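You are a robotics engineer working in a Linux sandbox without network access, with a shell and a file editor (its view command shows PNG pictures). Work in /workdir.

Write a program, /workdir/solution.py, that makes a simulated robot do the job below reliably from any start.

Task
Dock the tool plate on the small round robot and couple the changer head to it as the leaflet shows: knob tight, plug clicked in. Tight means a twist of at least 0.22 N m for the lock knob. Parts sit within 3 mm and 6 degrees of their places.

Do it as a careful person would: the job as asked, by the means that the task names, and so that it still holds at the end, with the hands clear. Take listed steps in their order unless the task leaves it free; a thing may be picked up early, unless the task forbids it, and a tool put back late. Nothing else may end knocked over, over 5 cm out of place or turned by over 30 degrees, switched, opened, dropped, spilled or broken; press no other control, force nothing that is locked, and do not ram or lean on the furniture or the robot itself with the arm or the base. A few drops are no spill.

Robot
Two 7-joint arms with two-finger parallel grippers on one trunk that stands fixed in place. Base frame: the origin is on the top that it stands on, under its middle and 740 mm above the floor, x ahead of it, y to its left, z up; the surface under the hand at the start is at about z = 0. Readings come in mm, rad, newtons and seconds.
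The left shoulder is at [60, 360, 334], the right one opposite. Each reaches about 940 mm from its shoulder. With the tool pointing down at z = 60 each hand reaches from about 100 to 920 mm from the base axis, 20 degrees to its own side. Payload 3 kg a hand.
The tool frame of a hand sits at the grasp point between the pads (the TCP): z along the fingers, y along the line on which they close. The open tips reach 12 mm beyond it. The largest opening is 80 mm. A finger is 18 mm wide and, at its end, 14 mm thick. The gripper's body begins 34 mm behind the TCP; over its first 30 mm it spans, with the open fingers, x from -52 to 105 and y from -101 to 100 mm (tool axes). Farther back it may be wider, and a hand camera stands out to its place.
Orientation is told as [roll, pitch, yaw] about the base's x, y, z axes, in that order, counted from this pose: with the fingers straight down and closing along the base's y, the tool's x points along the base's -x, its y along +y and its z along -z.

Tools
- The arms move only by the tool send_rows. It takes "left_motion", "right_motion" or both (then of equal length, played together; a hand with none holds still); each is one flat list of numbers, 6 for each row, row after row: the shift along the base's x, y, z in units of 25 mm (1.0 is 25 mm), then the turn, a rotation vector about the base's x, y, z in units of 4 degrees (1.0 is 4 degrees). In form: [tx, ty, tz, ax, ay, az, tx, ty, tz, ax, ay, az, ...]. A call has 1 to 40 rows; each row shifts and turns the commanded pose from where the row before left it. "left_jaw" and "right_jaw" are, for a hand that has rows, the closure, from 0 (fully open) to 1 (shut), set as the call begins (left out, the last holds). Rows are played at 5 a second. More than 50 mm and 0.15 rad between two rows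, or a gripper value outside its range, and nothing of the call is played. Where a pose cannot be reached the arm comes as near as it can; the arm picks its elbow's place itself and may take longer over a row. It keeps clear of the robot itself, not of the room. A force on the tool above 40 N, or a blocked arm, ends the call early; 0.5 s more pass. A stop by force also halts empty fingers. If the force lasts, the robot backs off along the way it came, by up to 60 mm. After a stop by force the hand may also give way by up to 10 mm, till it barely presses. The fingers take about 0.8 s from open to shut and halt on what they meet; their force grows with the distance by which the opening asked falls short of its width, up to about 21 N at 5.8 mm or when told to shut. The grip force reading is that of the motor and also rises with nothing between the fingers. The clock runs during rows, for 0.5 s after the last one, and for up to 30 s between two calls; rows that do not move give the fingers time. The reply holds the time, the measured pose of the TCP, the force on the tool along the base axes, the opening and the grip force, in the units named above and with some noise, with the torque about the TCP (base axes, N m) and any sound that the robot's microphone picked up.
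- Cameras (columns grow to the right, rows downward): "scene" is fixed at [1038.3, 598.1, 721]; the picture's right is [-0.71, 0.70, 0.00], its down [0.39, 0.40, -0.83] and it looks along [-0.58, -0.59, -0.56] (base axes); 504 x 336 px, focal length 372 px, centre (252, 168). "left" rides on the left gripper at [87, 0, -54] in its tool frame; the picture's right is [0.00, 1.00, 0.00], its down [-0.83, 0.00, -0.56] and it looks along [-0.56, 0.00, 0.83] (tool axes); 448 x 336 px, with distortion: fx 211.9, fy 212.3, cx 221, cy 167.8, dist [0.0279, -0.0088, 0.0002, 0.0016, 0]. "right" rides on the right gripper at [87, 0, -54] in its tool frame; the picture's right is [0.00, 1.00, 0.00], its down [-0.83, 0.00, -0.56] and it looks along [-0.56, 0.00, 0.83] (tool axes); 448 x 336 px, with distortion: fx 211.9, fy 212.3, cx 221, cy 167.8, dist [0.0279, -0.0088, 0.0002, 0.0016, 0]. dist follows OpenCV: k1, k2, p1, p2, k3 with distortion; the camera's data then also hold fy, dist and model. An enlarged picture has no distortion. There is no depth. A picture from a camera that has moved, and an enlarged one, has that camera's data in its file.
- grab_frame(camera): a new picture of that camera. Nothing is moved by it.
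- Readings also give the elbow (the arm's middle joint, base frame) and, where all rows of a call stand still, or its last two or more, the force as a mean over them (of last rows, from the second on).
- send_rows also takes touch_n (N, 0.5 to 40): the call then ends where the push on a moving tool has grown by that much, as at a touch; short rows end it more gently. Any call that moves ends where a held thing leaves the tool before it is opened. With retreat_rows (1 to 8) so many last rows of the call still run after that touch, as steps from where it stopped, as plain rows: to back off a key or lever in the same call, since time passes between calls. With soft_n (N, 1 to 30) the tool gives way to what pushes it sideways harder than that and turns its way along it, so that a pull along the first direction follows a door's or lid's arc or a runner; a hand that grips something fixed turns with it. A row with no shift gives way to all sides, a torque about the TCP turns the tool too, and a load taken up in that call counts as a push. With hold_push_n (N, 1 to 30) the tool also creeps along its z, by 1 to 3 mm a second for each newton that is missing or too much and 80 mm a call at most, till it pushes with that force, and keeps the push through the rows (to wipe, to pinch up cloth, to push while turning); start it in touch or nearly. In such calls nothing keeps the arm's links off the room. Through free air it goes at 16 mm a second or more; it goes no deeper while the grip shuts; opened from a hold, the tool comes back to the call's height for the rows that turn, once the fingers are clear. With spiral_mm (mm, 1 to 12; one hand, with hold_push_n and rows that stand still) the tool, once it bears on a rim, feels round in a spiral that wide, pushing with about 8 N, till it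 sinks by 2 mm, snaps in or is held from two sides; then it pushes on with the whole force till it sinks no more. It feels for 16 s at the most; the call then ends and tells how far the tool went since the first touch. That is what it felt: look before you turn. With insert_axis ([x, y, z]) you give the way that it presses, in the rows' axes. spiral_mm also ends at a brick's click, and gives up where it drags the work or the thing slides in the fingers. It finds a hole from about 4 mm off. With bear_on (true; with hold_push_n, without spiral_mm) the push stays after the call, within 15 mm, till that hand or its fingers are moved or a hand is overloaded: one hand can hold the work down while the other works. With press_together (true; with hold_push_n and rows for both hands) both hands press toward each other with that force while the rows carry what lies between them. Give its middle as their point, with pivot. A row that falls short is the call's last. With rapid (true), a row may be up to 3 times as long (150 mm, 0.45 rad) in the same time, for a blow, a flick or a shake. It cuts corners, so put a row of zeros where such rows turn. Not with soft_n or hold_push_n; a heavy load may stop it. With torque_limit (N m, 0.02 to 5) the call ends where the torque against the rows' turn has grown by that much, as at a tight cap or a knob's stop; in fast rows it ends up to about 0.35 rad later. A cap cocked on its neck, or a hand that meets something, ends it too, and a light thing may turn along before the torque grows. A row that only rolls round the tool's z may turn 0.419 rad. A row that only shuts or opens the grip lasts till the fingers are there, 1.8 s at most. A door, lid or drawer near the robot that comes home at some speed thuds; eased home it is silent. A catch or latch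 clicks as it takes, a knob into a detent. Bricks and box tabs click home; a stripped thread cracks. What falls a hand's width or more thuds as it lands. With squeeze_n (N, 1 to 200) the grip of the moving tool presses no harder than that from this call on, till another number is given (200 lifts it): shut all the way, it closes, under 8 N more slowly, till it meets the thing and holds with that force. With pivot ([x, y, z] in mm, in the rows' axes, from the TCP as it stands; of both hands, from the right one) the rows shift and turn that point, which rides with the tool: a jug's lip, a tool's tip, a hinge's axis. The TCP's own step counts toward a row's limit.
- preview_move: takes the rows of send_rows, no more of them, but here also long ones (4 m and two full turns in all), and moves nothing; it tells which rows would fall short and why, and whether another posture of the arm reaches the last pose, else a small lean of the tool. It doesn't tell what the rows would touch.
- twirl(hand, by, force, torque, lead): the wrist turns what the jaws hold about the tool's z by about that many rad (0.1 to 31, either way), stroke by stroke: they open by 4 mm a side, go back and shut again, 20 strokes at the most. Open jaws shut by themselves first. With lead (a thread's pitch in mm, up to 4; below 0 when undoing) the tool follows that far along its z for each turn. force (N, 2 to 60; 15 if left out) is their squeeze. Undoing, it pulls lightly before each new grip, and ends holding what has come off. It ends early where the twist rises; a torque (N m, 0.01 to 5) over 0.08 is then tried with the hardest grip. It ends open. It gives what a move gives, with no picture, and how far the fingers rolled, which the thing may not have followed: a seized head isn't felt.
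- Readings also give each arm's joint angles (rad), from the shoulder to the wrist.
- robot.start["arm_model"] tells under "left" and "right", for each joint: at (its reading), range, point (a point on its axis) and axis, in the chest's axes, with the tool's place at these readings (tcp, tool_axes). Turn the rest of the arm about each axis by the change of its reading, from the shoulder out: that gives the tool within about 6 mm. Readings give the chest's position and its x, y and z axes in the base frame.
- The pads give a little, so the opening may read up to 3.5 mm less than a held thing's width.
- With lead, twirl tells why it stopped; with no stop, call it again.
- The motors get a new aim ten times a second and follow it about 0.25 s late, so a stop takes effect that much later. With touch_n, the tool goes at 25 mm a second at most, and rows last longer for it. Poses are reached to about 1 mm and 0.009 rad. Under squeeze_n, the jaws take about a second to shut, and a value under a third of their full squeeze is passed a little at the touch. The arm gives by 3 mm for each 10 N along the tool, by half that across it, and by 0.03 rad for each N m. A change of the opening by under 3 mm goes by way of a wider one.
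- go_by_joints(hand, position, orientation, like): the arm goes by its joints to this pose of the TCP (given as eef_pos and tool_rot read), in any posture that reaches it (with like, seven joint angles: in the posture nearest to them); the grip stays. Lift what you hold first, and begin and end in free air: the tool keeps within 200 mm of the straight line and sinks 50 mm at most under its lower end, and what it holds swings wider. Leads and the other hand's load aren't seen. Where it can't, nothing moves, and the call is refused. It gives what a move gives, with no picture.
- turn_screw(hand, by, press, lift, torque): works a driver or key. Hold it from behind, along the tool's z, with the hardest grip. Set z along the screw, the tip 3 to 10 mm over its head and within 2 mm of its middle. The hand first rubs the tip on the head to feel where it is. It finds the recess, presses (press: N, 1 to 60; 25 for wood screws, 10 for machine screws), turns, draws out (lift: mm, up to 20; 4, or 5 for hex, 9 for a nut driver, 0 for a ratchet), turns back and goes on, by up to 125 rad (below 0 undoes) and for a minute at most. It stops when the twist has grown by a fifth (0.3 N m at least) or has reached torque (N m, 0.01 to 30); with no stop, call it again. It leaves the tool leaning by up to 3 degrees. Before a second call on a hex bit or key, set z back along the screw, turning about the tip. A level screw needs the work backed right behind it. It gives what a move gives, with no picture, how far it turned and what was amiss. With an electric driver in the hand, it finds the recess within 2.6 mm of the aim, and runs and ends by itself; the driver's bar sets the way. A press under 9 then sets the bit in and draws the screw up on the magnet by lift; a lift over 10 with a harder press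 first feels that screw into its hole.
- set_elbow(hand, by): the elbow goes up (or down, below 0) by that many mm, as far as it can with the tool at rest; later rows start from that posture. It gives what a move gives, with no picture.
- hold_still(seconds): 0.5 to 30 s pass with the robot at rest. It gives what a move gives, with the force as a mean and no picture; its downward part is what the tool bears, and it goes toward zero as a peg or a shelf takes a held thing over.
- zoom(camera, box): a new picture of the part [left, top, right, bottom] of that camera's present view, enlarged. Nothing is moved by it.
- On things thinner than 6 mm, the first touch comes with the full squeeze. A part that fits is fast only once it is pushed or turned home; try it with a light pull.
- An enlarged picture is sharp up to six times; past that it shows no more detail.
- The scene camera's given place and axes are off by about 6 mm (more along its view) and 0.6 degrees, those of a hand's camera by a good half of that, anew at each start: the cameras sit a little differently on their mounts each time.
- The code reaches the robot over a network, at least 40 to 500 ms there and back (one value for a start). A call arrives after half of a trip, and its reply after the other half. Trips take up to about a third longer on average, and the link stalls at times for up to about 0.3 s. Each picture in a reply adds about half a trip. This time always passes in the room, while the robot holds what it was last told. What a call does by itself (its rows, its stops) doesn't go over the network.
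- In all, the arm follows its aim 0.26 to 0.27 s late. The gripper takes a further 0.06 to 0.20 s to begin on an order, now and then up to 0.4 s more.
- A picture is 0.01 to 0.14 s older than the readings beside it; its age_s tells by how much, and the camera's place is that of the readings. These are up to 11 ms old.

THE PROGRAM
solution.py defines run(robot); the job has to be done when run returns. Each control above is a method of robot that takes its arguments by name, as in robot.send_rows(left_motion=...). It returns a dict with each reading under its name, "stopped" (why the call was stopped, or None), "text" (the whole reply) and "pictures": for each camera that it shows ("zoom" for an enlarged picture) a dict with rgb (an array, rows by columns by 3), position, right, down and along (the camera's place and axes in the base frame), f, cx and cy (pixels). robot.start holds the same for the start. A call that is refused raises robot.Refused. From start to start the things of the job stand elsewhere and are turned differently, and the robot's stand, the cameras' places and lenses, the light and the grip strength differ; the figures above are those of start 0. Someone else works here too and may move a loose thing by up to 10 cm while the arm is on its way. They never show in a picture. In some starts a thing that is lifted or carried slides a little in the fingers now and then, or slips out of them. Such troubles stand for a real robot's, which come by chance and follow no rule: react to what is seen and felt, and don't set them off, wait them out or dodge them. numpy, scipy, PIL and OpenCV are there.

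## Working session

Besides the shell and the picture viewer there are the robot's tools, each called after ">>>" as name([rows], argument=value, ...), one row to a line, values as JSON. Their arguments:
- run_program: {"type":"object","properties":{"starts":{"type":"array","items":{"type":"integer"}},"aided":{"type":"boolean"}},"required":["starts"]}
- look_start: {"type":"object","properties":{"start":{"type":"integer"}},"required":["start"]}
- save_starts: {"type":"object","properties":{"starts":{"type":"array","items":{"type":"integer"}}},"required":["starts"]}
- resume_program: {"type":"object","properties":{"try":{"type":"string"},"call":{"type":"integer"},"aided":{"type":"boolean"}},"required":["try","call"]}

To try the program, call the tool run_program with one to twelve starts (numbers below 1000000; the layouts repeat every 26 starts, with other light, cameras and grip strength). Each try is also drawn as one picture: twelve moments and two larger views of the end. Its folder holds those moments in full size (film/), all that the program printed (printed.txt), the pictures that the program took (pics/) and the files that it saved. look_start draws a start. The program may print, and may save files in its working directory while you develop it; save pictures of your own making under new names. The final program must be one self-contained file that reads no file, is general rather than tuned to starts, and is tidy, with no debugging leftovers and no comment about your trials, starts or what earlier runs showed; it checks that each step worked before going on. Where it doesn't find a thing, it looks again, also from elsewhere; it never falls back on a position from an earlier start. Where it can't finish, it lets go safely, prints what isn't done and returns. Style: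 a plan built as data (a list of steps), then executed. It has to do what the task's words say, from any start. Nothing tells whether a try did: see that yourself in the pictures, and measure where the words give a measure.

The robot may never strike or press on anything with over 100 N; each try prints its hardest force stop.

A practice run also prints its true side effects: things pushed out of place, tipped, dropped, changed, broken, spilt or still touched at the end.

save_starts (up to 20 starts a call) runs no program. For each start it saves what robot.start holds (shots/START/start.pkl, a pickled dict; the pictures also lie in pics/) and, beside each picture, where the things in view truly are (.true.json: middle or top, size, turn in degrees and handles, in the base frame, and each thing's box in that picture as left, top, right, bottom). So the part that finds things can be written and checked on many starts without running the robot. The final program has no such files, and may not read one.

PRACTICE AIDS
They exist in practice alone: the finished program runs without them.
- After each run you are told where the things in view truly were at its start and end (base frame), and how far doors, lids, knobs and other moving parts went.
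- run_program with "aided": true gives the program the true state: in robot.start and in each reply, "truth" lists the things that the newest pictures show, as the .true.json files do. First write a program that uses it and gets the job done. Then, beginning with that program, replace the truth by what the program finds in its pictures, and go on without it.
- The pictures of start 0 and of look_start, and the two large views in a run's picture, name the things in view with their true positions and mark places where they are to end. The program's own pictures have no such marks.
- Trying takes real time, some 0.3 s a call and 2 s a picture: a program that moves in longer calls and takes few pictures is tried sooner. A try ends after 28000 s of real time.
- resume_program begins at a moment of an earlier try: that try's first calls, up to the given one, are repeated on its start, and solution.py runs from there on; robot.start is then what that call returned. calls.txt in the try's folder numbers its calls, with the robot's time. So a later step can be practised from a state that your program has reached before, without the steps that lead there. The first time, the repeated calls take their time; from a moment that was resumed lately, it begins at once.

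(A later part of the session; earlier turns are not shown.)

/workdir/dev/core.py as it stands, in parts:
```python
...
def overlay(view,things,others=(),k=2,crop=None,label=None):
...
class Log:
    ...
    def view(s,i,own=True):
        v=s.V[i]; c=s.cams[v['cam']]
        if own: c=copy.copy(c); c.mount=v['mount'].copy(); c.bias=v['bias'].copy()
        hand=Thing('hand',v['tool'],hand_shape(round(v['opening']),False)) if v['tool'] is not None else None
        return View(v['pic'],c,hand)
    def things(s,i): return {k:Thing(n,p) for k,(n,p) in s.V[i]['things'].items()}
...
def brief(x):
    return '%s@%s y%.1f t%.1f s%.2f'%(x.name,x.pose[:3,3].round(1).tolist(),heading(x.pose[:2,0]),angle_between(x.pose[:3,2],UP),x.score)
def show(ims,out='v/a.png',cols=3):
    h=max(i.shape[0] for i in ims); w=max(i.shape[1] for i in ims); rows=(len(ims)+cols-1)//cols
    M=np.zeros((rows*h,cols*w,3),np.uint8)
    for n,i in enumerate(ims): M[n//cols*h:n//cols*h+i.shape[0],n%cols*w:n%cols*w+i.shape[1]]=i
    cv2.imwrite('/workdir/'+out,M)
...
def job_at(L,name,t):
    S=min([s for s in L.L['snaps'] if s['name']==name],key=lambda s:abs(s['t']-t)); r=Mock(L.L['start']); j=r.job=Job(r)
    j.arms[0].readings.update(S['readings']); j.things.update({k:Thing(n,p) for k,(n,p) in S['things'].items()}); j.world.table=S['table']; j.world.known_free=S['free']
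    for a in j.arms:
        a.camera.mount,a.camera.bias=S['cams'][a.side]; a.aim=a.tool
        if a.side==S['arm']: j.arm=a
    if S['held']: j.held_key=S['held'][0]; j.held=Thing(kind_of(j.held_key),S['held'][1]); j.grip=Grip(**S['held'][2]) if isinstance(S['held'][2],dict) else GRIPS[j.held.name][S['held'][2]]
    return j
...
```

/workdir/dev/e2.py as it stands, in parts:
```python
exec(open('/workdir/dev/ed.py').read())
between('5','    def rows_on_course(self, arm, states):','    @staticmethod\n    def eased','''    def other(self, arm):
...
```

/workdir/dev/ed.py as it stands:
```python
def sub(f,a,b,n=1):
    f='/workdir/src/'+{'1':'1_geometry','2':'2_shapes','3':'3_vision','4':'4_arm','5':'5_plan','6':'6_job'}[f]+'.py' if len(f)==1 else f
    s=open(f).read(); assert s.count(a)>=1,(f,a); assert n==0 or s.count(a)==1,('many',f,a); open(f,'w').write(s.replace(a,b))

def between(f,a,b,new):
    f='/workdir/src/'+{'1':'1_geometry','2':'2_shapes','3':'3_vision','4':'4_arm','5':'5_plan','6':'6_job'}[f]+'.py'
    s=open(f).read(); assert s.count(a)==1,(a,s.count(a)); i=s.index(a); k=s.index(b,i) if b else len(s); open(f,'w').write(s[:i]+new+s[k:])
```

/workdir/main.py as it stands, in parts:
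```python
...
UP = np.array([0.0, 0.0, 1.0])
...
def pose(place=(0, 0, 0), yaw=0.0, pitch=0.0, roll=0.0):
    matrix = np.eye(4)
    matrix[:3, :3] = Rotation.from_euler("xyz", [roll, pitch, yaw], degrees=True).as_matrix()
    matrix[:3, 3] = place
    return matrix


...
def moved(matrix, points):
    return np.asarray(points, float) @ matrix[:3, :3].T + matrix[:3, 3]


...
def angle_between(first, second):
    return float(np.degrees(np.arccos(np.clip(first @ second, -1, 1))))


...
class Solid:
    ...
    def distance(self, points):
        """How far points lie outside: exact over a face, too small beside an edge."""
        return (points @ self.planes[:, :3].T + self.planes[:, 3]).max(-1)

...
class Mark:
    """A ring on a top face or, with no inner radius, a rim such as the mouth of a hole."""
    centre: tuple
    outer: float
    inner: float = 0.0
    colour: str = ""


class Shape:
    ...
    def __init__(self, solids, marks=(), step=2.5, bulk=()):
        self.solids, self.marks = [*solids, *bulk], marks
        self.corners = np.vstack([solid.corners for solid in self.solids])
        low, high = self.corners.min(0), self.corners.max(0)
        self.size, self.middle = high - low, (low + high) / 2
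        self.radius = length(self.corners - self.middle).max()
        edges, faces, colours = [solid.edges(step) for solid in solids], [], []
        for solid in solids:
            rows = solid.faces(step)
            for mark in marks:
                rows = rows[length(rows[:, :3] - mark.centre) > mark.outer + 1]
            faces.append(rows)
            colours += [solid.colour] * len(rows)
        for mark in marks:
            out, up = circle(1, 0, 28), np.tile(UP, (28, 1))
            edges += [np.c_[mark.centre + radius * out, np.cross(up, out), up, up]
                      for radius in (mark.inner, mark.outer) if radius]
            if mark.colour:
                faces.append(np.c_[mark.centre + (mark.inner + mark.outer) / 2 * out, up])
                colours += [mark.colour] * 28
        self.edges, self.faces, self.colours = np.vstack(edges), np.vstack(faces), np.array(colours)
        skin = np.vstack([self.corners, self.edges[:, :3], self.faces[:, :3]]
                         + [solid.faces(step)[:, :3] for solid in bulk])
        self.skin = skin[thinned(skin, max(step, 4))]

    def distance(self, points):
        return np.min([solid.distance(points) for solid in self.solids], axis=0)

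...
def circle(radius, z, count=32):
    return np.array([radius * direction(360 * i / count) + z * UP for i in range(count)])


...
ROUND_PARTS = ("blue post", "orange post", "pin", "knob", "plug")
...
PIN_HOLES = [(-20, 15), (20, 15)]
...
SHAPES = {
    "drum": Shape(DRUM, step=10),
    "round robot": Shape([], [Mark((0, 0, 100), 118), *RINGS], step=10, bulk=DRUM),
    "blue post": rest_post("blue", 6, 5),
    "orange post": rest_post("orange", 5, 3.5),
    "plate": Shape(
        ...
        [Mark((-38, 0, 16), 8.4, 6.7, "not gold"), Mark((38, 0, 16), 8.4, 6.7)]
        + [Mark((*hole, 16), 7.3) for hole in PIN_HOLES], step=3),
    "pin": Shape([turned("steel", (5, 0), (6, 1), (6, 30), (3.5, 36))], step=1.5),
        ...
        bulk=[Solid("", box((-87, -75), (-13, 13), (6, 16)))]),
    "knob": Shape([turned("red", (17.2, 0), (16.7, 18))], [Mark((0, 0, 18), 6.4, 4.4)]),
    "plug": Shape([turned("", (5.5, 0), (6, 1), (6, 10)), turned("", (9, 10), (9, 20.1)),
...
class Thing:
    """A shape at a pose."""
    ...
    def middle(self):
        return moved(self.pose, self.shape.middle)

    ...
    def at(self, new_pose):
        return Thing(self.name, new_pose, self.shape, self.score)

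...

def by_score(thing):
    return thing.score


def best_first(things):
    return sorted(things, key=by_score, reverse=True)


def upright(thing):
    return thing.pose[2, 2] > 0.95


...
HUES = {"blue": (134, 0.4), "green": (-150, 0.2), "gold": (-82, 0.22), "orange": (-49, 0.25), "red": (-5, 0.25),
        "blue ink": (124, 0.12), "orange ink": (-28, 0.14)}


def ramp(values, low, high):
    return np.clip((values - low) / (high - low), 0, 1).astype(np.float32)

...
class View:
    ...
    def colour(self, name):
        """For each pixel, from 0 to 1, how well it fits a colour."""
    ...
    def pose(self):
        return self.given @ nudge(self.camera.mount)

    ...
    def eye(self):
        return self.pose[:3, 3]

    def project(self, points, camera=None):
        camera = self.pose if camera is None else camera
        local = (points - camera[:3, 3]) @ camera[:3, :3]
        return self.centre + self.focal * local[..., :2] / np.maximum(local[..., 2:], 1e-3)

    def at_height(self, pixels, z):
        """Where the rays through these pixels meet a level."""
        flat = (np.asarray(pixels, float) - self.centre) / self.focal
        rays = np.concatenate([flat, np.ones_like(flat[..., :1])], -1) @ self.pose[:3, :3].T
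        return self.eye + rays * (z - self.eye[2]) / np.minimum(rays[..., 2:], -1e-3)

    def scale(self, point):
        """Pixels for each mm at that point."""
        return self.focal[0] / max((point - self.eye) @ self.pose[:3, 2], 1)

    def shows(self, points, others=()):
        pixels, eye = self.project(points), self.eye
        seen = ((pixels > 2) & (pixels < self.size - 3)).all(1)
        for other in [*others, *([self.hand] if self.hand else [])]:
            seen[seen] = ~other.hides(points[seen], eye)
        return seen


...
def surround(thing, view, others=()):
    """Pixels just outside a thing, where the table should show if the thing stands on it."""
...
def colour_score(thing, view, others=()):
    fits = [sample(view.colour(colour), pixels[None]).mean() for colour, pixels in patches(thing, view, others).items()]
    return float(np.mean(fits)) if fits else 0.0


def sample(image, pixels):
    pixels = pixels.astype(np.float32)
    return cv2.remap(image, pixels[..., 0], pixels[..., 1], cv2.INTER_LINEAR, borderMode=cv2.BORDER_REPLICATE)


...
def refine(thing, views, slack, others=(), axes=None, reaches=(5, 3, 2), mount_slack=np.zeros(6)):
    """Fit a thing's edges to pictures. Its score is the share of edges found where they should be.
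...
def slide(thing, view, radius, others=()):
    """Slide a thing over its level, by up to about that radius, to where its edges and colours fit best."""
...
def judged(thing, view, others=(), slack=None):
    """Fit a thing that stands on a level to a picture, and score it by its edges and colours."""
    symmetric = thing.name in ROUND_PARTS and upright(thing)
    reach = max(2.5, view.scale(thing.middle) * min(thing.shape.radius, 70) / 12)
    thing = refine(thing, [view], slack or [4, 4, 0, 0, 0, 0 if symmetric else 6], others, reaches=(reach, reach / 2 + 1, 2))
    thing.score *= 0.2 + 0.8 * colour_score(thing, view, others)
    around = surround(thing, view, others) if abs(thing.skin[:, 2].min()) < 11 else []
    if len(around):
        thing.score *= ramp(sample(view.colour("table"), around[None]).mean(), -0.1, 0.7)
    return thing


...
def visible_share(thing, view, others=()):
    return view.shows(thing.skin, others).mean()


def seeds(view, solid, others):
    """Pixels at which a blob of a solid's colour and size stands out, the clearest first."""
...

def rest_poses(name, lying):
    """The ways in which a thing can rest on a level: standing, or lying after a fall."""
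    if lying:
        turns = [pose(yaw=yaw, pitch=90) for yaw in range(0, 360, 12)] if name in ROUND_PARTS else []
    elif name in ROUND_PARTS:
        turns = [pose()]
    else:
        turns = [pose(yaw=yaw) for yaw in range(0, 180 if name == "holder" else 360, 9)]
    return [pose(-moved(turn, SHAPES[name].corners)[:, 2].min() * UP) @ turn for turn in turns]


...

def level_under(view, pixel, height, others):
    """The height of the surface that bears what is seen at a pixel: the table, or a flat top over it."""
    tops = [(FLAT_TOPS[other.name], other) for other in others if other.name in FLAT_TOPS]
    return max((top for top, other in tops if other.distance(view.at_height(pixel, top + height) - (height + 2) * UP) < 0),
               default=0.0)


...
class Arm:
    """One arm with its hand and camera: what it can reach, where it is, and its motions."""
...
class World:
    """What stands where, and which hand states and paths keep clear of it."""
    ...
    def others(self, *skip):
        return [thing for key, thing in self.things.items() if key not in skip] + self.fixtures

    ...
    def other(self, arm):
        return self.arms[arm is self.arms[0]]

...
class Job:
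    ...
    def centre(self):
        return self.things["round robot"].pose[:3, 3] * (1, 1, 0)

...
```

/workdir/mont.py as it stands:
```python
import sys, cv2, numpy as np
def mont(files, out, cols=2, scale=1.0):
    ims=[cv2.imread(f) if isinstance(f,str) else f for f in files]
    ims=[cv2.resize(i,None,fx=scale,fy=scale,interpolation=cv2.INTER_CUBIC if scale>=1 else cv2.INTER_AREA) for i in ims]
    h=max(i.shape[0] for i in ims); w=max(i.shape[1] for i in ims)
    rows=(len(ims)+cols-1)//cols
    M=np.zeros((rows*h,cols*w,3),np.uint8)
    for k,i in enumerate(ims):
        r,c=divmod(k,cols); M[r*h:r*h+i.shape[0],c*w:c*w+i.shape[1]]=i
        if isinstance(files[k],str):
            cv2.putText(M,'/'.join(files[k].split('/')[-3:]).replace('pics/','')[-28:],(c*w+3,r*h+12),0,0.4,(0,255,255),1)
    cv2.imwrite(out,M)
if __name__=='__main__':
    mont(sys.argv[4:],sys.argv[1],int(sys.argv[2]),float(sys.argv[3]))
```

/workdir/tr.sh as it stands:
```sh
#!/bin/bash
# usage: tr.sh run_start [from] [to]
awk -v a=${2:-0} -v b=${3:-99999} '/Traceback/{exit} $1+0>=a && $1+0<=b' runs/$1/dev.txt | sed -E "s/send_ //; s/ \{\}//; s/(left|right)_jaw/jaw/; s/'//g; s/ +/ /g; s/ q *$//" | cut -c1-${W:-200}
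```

```bash
cd /workdir && cat > dev/a52.py <<'EOF'
exec(open('/workdir/dev/core.py').read())
L=Log('025_start137'); ims=[]
for i,g in [(58,(233.8,114.2,6,-91.1,90)),(59,(232.2,109.1,6,-91.3,90)),(60,(232.2,109.1,6,-91.3,90)),(64,(232.2,109.1,6,-91.3,90)),(66,(116.3,145,18,0,0)),(67,(116.3,145,18,0,0))]:
    v=L.view(i); T=L.things(i); t=Thing('pin',pose(g[:3],g[3],g[4]))
    print(i,[ (x['centre'],x.get('tilt')) for x in L.V[i]['truth'] if 'pin' in x['name']], brief(T['holder']) if 'holder' in T else None)
    ims.append(overlay(v,[t],[o for k,o in T.items() if k!='pin 2'],k=1,label=str(i)))
show(ims)
EOF
python3 dev/a52.py
```

```text
58 [([336.0, -60.0, 146.0], 0), ([227.0, 97.0, 6.0], 90)] holder@[134.8, 91.6, -0.0] y134.9 t0.0 s0.00
59 [([336.0, -60.0, 146.0], 0), ([227.0, 97.0, 6.0], 90)] holder@[134.8, 91.6, -0.0] y134.9 t0.0 s0.00
60 [([336.0, -60.0, 146.0], 0), ([227.0, 97.0, 6.0], 90)] holder@[134.8, 91.6, -0.0] y134.9 t0.0 s0.00
64 [([336.0, -60.0, 146.0], 0), ([227.0, 97.0, 6.0], 90)] holder@[134.8, 91.6, -0.0] y134.9 t0.0 s0.00
66 [([336.0, -60.0, 146.0], 0), ([227.0, 97.0, 6.0], 90)] holder@[134.8, 91.6, -0.0] y134.9 t0.0 s0.00
67 [([336.0, -60.0, 146.0], 0), ([227.0, 97.0, 6.0], 90)] holder@[134.8, 91.6, -0.0] y134.9 t0.0 s0.00
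```

View /workdir/v/a.png

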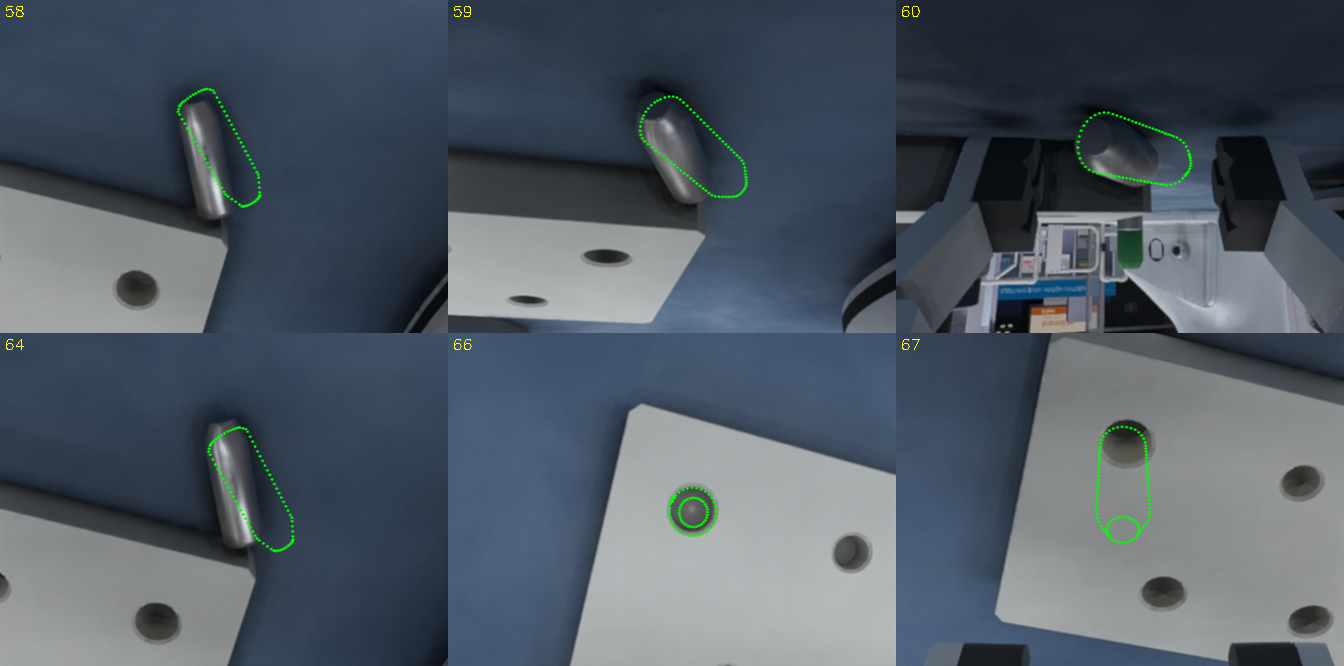

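```bash
cd /workdir && cat > dev/a52.py <<'EOF'
exec(open('/workdir/dev/core.py').read())
L=Log('025_start137'); ims=[]
for i in (59,60):
    v=L.view(i); T=L.things(i); t=T['pin 2']; j=job_at(L,'look_again',1044.8); O=j.world.others('pin 2')
    s=slide(t,v,14,O); r=judged(s,v,O); r2=judged(t,v,O); a=surround(t,v,O)
    print(i,v.eye.round(),t.pose[:3,2].round(2),brief(s),brief(r),brief(r2),'col',colour_score(t,v,O),'sur',len(a),sample(v.colour('table'),a[None]).mean(), refine(t,[v],[4,4,0,0,0,6],O).score)
    ims.append(overlay(v,[r],O,k=1,label=str(i))); ims.append(overlay(v,[r2],O,k=1,label=str(i)))
show(ims,cols=2)
EOF
python3 dev/a52.py
```

```text
59 [289. 189.  76.] [-0.33 -0.94  0.  ] pin@[233.1, 111.4, 6.0] y-91.1 t90.0 s0.75 pin@[232.2, 109.1, 6.0] y-91.3 t90.0 s0.79 pin@[233.8, 113.8, 6.0] y-91.2 t90.0 s0.58 col 0.9631800651550293 sur 31 0.9502518 0.6198675583657474
60 [288. 182.  23.] [-0.33 -0.94  0.  ] pin@[239.7, 119.1, 6.0] y-91.3 t90.0 s0.50 pin@[236.8, 115.8, 6.0] y-92.4 t90.0 s0.25 pin@[232.6, 108.7, 6.0] y-91.2 t90.0 s0.69 col 0.9868459701538086 sur 25 0.4962273 0.931321028716877
```

View /workdir/v/a.png

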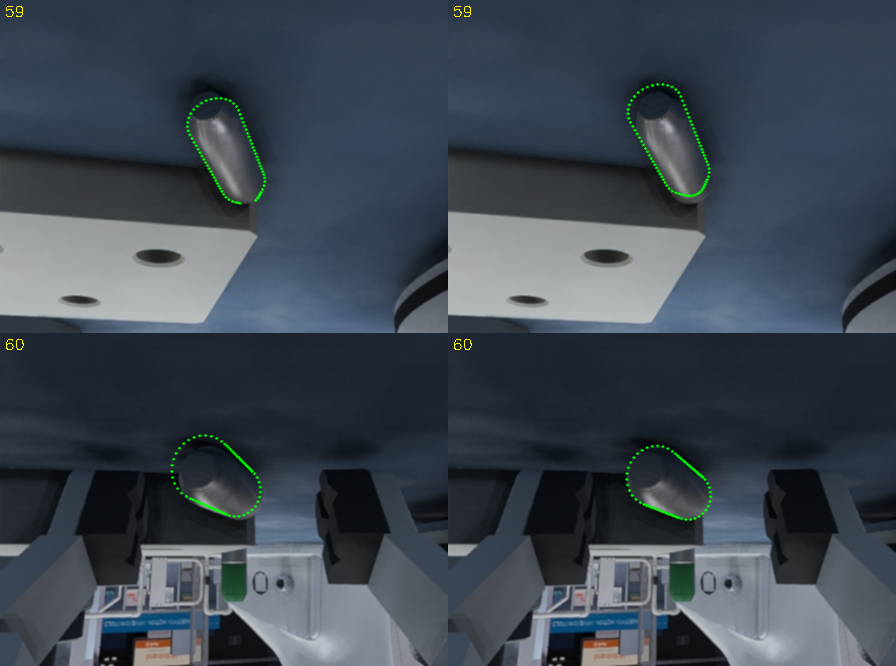

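```bash
cd /workdir && for s in 132 141 134 149; do echo == $s; t=$(grep "FORCED" runs/025_start$s/dev.txt | tail -1 | awk '{print $1}'); awk -v t=$t '$2>=t+1 && $2<t+6' runs/025_start$s/calls.txt | head -3 | tr '\n' ';'; echo; W=110 ./tr.sh 025_start$s $t | grep -E "inspect .*@|pic" | head -14 | tr '\n' ';' | sed 's/ pic /p/g; s/inspect //g'; echo; done; t=478; awk -v t=$t '$2>=t+1 && $2<t+6' runs/025_start133/calls.txt | head -3 | tr '\n' ';'
```

```text
== 132
217 400.6 s send_rows;218 402.1 s send_rows;219 402.8 s preview_move;
 404.5p50 left; 404.5p51 left; 411.1p52 left; 411.1p53 left; 421.8p54 left; 421.8p55 left; 429.6p56 left; 429.6p57 left; 433.8p58 left; 433.8p59 left; 437.8p60 left; 437.8p61 left; 440.7p62 left; 440.7p63 left;
== 141
153 265.6 s send_rows;154 267.1 s send_rows;155 267.8 s preview_move;
 267.1 plate plate@[430.2, -149.9, 124.0] y-89.8 t0.0 s0.00; 268.9p36 right; 272.2p37 right; 272.2p38 right; 277.8p39 right; 277.8p40 right; 282.8p41 right; 282.8p42 right; 291.1p43 right; 291.1p44 right; 300.1p45 right; 300.1p46 right; 304.1p47 right; 304.1p48 right;
== 134
348 626.6 s send_rows;349 628.3 s send_rows;350 629.0 s preview_move;
 630.6p68 left; 630.6p69 left; 630.6 knob knob@[164.2, -156.7, 0.0] y0.0 t0.0 s0.58; 637.4p70 left; 648.9p71 right; 648.9p72 right; 655.2p73 right; 655.2p74 right; 660.8p75 right; 660.8p76 right; 665.6p77 right; 665.6p78 right; 671.8p79 right; 671.8p80 right;
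== 149
608 1181.5 s send_rows;609 1183.3 s send_rows;610 1184.0 s preview_move;
1183.3 knob knob@[429.7, -150.0, 174.0] y-90.0 t0.0 s0.00;1185.4p147 right;1190.4p148 right;1190.4p149 right;1196.0p150 right;1196.0p151 right;1198.9p152 right;1198.9p153 right;1198.9 knob knob@[379.0, -84.9, 100.0] y0.0 t0.0 s0.60;1202.7p154 right;1207.8p155 right;1207.8p156 right;1213.6p157 right;1213.6p158 right;
277 479.4 s send_rows;278 481.2 s send_rows;279 481.8 s preview_move;
```

```bash
cd /workdir && cat > dev/a52.py <<'EOF'
exec(open('/workdir/dev/core.py').read())
ims=[]
for run,idx,nm in (('025_start132',range(50,60),'plate'),('025_start141',range(36,46),'plate'),('025_start134',(68,69,70),'knob'),('025_start149',(153,154),'knob')):
    L=Log(run); n=0
    for i in idx:
        tr=[x for x in L.V[i]['truth'] if nm in x['name']]
        if not tr: continue
        v=L.view(i); c=np.array(tr[0]['centre']); u=v.project(c)
        if (u<30).any() or (u>v.size-30).any() or n>=3: continue
        n+=1; print(run,i,tr[0]['centre'],tr[0].get('tilt'),tr[0]['yaw'],'scale %.2f'%v.scale(c))
        im=overlay(v,[],k=1,label='%s %d'%(run[-3:],i)); ims.append(cv2.resize(im,(336,252)))
show(ims,cols=4)
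EOF
python3 dev/a52.py
```

```text
025_start132 50 [294.0, -203.0, 17.0] 122 3.0 scale 1.01
025_start132 53 [294.0, -203.0, 17.0] 122 3.0 scale 1.01
025_start132 57 [294.0, -203.0, 17.0] 122 3.0 scale 0.84
025_start141 36 [444.0, -160.0, 149.0] 30 -93.0 scale 2.06
025_start141 37 [444.0, -160.0, 149.0] 30 -93.0 scale 2.16
025_start141 38 [444.0, -160.0, 149.0] 30 -93.0 scale 2.16
025_start134 68 [164.0, -158.0, 9.0] 180 -32.0 scale 1.35
025_start134 70 [164.0, -158.0, 9.0] 180 -32.0 scale 3.41
025_start149 153 [380.0, -85.0, 109.0] 180 33.0 scale 1.37
025_start149 154 [380.0, -85.0, 109.0] 180 33.0 scale 3.41
```

View /workdir/v/a.png

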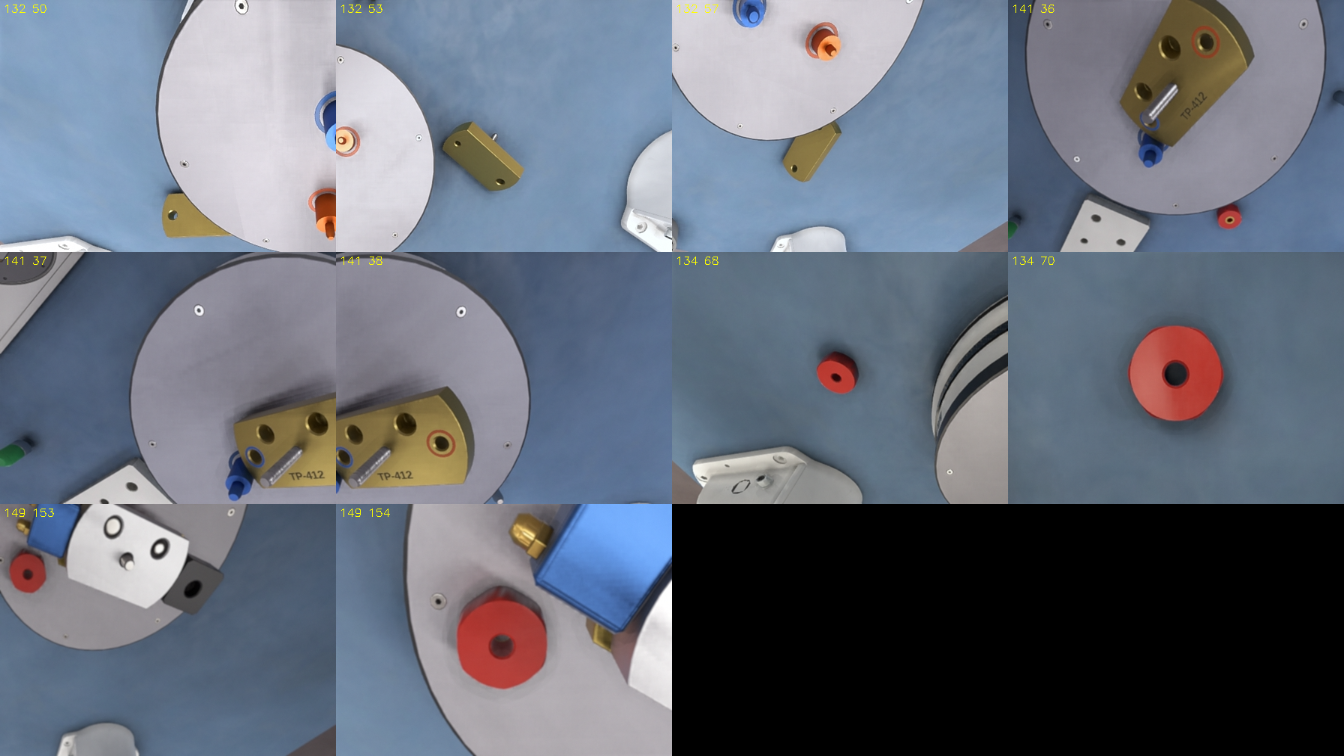

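```bash
cd /workdir && cat > dev/e7.py <<'EOF'
exec(open('/workdir/dev/ed.py').read())
# shapes
sub('2','''"""A ring on a top face or, with no inner radius, a rim such as the mouth of a hole."""''','''"""A ring on a top or bottom face or, with no inner radius, a rim such as the mouth of a hole."""''')
sub('2','''            out, up = circle(1, 0, 28), np.tile(UP, (28, 1))
''','''            out, up = circle(1, 0, 28), np.tile(UP if mark.centre[2] else -UP, (28, 1))
''')
sub('2','''        + [Mark((*hole, 16), 7.3) for hole in PIN_HOLES], step=3),''','''        + [Mark((*hole, 16), 7.3) for hole in PIN_HOLES] + [Mark((x, 0, 0), 5.3) for x in (-38, 38)], step=3),''')
sub('2','''[Mark((0, 0, 18), 6.4, 4.4)]),''','''[Mark((0, 0, 18), 6.4, 4.4), Mark((0, 0, 0), 4.5)]),''')
sub('2','''def upright(thing):
    return thing.pose[2, 2] > 0.95
''','''def tilt_of(thing):
    return angle_between(thing.pose[:3, 2], UP)


def upright(thing):
    return tilt_of(thing) < 18


def on_edge(thing):
    return 50 < tilt_of(thing) < 140
''')
# vision
sub('3','''    symmetric = thing.name in ROUND_PARTS and upright(thing)
''','''    symmetric = thing.name in ROUND_PARTS and not on_edge(thing)
''')
between('3','def rest_poses(','def level_under(','''def rest_poses(name, rolls=(0,), pitches=(0,)):
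    """Poses at which a thing touches a level, tipped by these angles and facing every way."""
    turns = []
    for roll, pitch in itertools.product(rolls, pitches):
        sweep = 1 if name in ROUND_PARTS and roll % 180 == 0 else 180 if name == "holder" else 360
        turns += [pose(yaw=yaw, pitch=pitch, roll=roll) for yaw in range(0, sweep, 12 if roll or pitch else 9)]
    return [pose(-moved(turn, SHAPES[name].corners)[:, 2].min() * UP) @ turn for turn in turns]


def end_for_end(thing):
    return thing.at(pose(thing.middle, 180) @ pose(-thing.middle) @ thing.pose)


def likely_poses(name, view, solid, site, rests):
    """The two rest poses that best explain the blob of a thing's solid."""
    (pixel, level), guesses = site, []
    for rest in rests:
        anchor = moved(rest, solid.corners.mean(0))
        guess = Thing(name, pose(view.at_height(pixel, level + anchor[2]) - anchor) @ rest)
        guesses.append(slide(guess, view, 0.3 * guess.shape.radius + 8))
    return best_first(guess for guess in guesses if guess.score > 0.15)[:2]


def search(name, view, others=(), may_lie=False):
    """Things of this kind that a picture seems to show. Those that lie or lean have to fit a little better."""
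    solid, found = max(SHAPES[name].solids, key=lambda each: (each.colour in HUES, bool(each.colour), each.hull.volume)), []
    for site in itertools.islice(seeds(view, solid, others), 3 if solid.colour in HUES else 8):
        fits = [judged(guess, view, others) for guess in likely_poses(name, view, solid, site, rest_poses(name))]
        if may_lie:
            guesses = likely_poses(name, view, solid, site, rest_poses(name, FALLEN_ROLLS.get(name, [90])))
            fits += [doubted(judged(guess, view, others), 0.06) for guess in guesses + list(map(end_for_end, guesses))]
        if may_lie and name not in ROUND_PARTS and all(fit.score < 0.65 for fit in fits):
            for rests in (rest_poses(name, rolls=LEANS), rest_poses(name, pitches=LEANS)):
                fits += [doubted(judged(judged(guess, view, others, ANY_WAY), view, others, ANY_WAY), 0.12)
                         for guess in likely_poses(name, view, solid, site, rests)]
        for fit in fits:
            clash = any(other.distance(fit.skin).min() < -6 or other.distance(fit.middle) < 3 for other in others)
            if not clash and visible_share(fit, view, others) > 0.55:
                found.append(fit)
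    return found


''')
sub('3','''        "blue ink": (124, 0.12), "orange ink": (-28, 0.14)}
''','''        "blue ink": (124, 0.12), "orange ink": (-28, 0.14)}
FALLEN_ROLLS = {"plate": (90, -90, 122, -122), "head": (90, -90), "knob": (90, 180)}
LEANS = (-32, -16, 16, 32)
ANY_WAY = [8] * 6
''')
sub('2','''def by_score(thing):''','''def doubted(thing, doubt):
    return replace(thing, score=thing.score - doubt)


def by_score(thing):''')
EOF
python3 dev/e7.py && cat > dev/a53.py <<'EOF'
exec(open('/workdir/dev/core.py').read())
ims=[]
def b2(x): return '%s@%s t%.0f s%.2f'%(x.name,x.middle.round().tolist(),tilt_of(x),x.score)
for run,idx,nm in (('025_start132',(50,53,57),'plate'),('025_start141',(36,37,38),'plate'),('025_start134',(68,70),'knob'),('025_start149',(153,154),'knob'),('025_start133',(56,57,58),'knob')):
    L=Log(run); F=World([Arm(L.r,s,dict(L.r.start)) for s in('left','right')]).fixtures
    for i in idx:
        tr=[x for x in L.V[i]['truth'] if nm in x['name']]
        v=L.view(i); O=[t for k,t in L.things(i).items() if k!=nm]+F; t0=time.time()
        f=best_first(search(nm,v,O,True)); print(run[-3:],i,[(x['centre'],x['tilt']) for x in tr],'%.1fs'%(time.time()-t0),[b2(x) for x in f[:4]])
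        ims.append(cv2.resize(overlay(v,f[:1],O,k=1,label='%s %d'%(run[-3:],i)),(336,252)))
show(ims[:12],cols=4)
EOF
python3 dev/a53.py
```

```text
132 50 [([294.0, -203.0, 17.0], 122)] 2.7s ['plate@[275.0, -220.0, 27.0] t0 s0.16', 'plate@[264.0, -218.0, 27.0] t0 s0.15', 'plate@[289.0, -213.0, 18.0] t122 s-0.04', 'plate@[289.0, -212.0, 18.0] t122 s-0.04']
132 53 [([294.0, -203.0, 17.0], 122)] 2.6s ['plate@[294.0, -204.0, 18.0] t122 s0.78', 'plate@[294.0, -204.0, 18.0] t122 s0.78', 'plate@[282.0, -205.0, 27.0] t0 s0.17', 'plate@[289.0, -193.0, 27.0] t0 s0.17']
132 57 [([294.0, -203.0, 17.0], 122)] 6.6s ['plate@[293.0, -208.0, 18.0] t122 s0.35', 'plate@[291.0, -194.0, 18.0] t122 s0.27', 'plate@[279.0, -213.0, 27.0] t0 s0.25', 'plate@[279.0, -212.0, 27.0] t0 s0.23']
141 36 [([444.0, -160.0, 149.0], 30)] 5.9s ['plate@[442.0, -160.0, 147.0] t29 s0.41', 'plate@[441.0, -164.0, 153.0] t23 s0.31', 'plate@[428.0, -169.0, 118.0] t122 s0.10', 'plate@[427.0, -170.0, 118.0] t122 s0.02']
141 37 [([444.0, -160.0, 149.0], 30)] 0.0s []
141 38 [([444.0, -160.0, 149.0], 30)] 0.0s []
134 68 [([164.0, -158.0, 9.0], 180)] 0.8s ['knob@[164.0, -157.0, 9.0] t180 s0.75', 'knob@[164.0, -157.0, 9.0] t180 s0.74', 'knob@[164.0, -157.0, 9.0] t0 s0.58', 'knob@[168.0, -153.0, 17.0] t90 s0.35']
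134 70 [([164.0, -158.0, 9.0], 180)] 0.8s ['knob@[164.0, -158.0, 9.0] t180 s0.64', 'knob@[164.0, -158.0, 9.0] t180 s0.63', 'knob@[163.0, -158.0, 9.0] t0 s0.28', 'knob@[158.0, -156.0, 17.0] t90 s0.18']
149 153 [([380.0, -85.0, 109.0], 180)] 0.7s ['knob@[379.0, -85.0, 109.0] t180 s0.79', 'knob@[379.0, -85.0, 109.0] t180 s0.79', 'knob@[379.0, -85.0, 109.0] t0 s0.59', 'knob@[384.0, -92.0, 117.0] t90 s0.53']
149 154 [([380.0, -85.0, 109.0], 180)] 0.7s ['knob@[380.0, -85.0, 109.0] t180 s0.61', 'knob@[380.0, -85.0, 109.0] t180 s0.60', 'knob@[380.0, -85.0, 109.0] t0 s0.43', 'knob@[381.0, -77.0, 117.0] t90 s0.27']
133 56 [([557.0, -125.0, 118.0], 90)] 1.1s ['knob@[556.0, -125.0, 117.0] t90 s0.66', 'knob@[557.0, -125.0, 117.0] t90 s0.64', 'knob@[556.0, -125.0, 117.0] t90 s0.64', 'knob@[557.0, -125.0, 117.0] t90 s0.57']
133 57 [([557.0, -125.0, 118.0], 90)] 0.0s []
133 58 [([557.0, -125.0, 118.0], 90)] 0.7s ['knob@[557.0, -125.0, 117.0] t90 s0.67', 'knob@[557.0, -125.0, 117.0] t90 s0.67', 'knob@[556.0, -125.0, 117.0] t90 s0.54', 'knob@[557.0, -124.0, 117.0] t90 s0.50']
```

View /workdir/v/a.png

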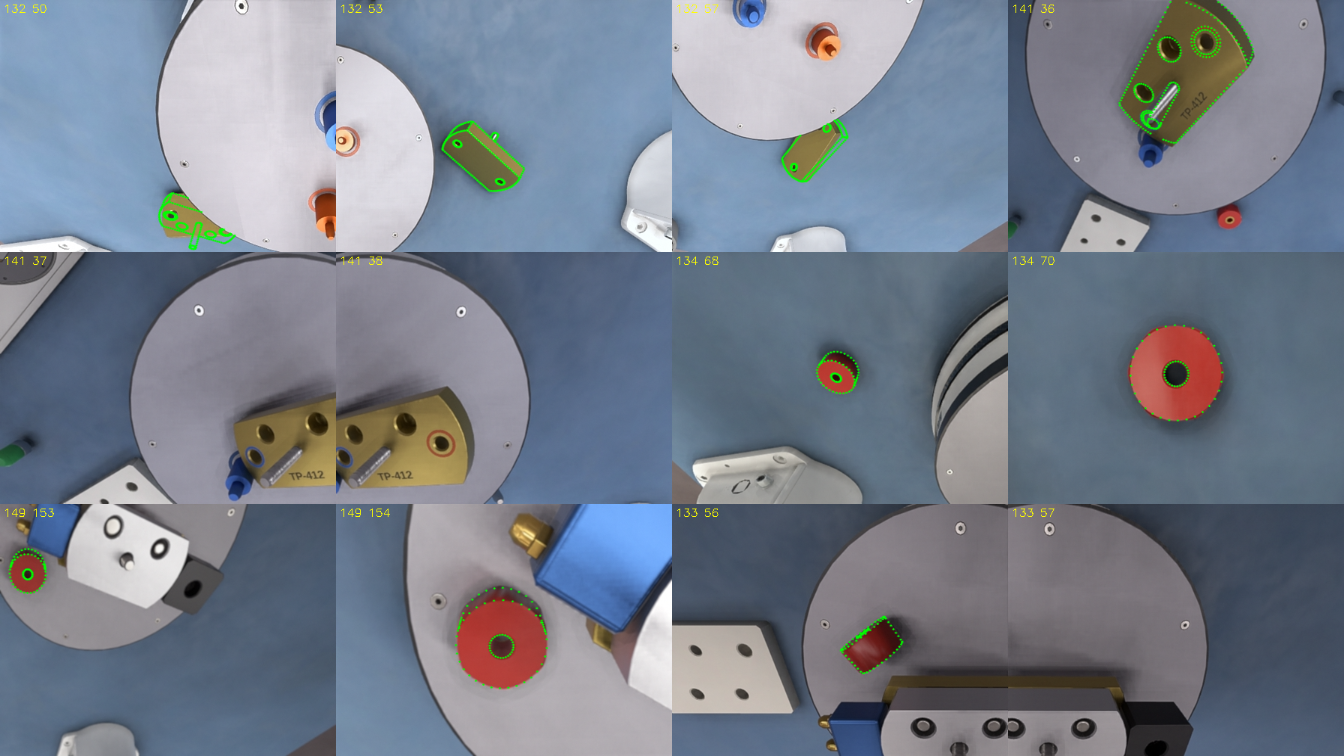

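```bash
cd /workdir && cat > dev/a54.py <<'EOF'
exec(open('/workdir/dev/core.py').read())
def b2(x): return '%s@%s t%.0f s%.2f'%(x.name,x.middle.round().tolist(),tilt_of(x),x.score)
L=Log('025_start141'); F=World([Arm(L.r,s,dict(L.r.start)) for s in('left','right')]).fixtures; nm='plate'; ims=[]
v=L.view(36); O=[t for k,t in L.things(36).items() if k!=nm]+F
f=best_first(search(nm,v,O,True))[0]
for k in range(4):
    f=judged(f,v,O,ANY_WAY); print(b2(f),colour_score(f,v,O))
ims.append(overlay(v,[f],O,k=1.5))
for i in (37,38):
    v=L.view(i); print(list(seeds(v,SHAPES[nm].solids[0],O)), list(seeds(v,SHAPES[nm].solids[0],[])), b2(judged(f,v,O,ANY_WAY)), visible_share(f,v,O))
ims.append(cv2.resize(cv2.cvtColor((255*v.colour('gold')).astype(np.uint8),cv2.COLOR_GRAY2BGR),None,fx=1.5,fy=1.5))
show(ims,cols=2)
# radial profile of knob
rows=[]
for run in sorted(glob.glob('runs/022_*'))+['runs/025_start134','runs/025_start149']:
    L=Log(run[5:])
    for i,V in enumerate(L.V):
        tr=[x for x in V['truth'] or [] if 'knob' in x['name']]
        if not tr or V['cam']=='scene' or V['held'] or tr[0]['tilt'] not in (0,180): continue
        v=L.view(i); c=np.array(tr[0]['centre'],float)
        if c[2]>150 or not v.shows(c[None]+9*UP,[t for k,t in L.things(i).items() if k!='knob'])[0]: continue
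        t=Thing('knob',pose(c-9*UP)); t=refine(slide(t,v,6),[v],[4,4,0,0,0,0])
        if t.score<0.3: continue
        prof=[sample(v.colour(cn),v.project(moved(t.pose,circle(r,18)))[None]).mean() for cn in ('gold','red') for r in (5.0,5.4,5.8)]
        rows.append((tr[0]['tilt'],v.scale(c),*prof))
rows=np.array(rows)
for tl in (0,180):
    for lo,hi in ((0,.8),(.8,1.2),(1.2,2),(2,3),(3,9)):
        r=rows[(rows[:,0]==tl)&(rows[:,1]>=lo)&(rows[:,1]<hi)]
        if len(r): print(tl,lo,hi,len(r),'min',r[:,2:].min(0).round(2),'med',np.median(r[:,2:],0).round(2),'max',r[:,2:].max(0).round(2))
EOF
python3 dev/a54.py
```

```text
plate@[444.0, -160.0, 150.0] t30 s0.86 0.9986735582351685
plate@[444.0, -160.0, 150.0] t30 s0.88 0.9987443089485168
plate@[444.0, -160.0, 150.0] t30 s0.88 0.9987443089485168
plate@[444.0, -160.0, 150.0] t30 s0.88 0.9987443089485168
[] [(array([444., 240.]), 0.0)] plate@[444.0, -160.0, 150.0] t30 s0.87 0.7258883248730964
[] [(array([116., 236.]), 0.0)] plate@[444.0, -159.0, 150.0] t30 s0.88 0.9228426395939087
0 0 0.8 24 min [0. 0. 0. 0. 0. 0.] med [0.03 0.01 0.   0.   0.   0.01] max [0.99 0.96 0.89 0.42 0.51 0.59]
0 0.8 1.2 36 min [0. 0. 0. 0. 0. 0.] med [0.52 0.33 0.13 0.   0.   0.  ] max [0.98 0.94 0.78 0.   0.03 0.08]
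0 1.2 2 3 min [0. 0. 0. 0. 0. 0.] med [0.38 0.2  0.06 0.   0.   0.  ] max [0.97 0.96 0.87 0.   0.   0.04]
0 2 3 3 min [0.62 0.44 0.13 0.   0.   0.  ] med [1.   1.   0.99 0.   0.   0.  ] max [1.   1.   0.99 0.   0.   0.  ]
0 3 9 40 min [0.6  0.77 0.72 0.   0.   0.  ] med [0.99 1.   0.99 0.   0.   0.  ] max [1.   1.   1.   0.18 0.16 0.12]
180 0.8 1.2 23 min [0. 0. 0. 1. 1. 1.] med [0. 0. 0. 1. 1. 1.] max [0. 0. 0. 1. 1. 1.]
180 1.2 2 13 min [0. 0. 0. 1. 1. 1.] med [0. 0. 0. 1. 1. 1.] max [0. 0. 0. 1. 1. 1.]
180 2 3 15 min [0. 0. 0. 1. 1. 1.] med [0. 0. 0. 1. 1. 1.] max [0. 0. 0. 1. 1. 1.]
180 3 9 6 min [0. 0. 0. 1. 1. 1.] med [0. 0. 0. 1. 1. 1.] max [0. 0. 0. 1. 1. 1.]
```

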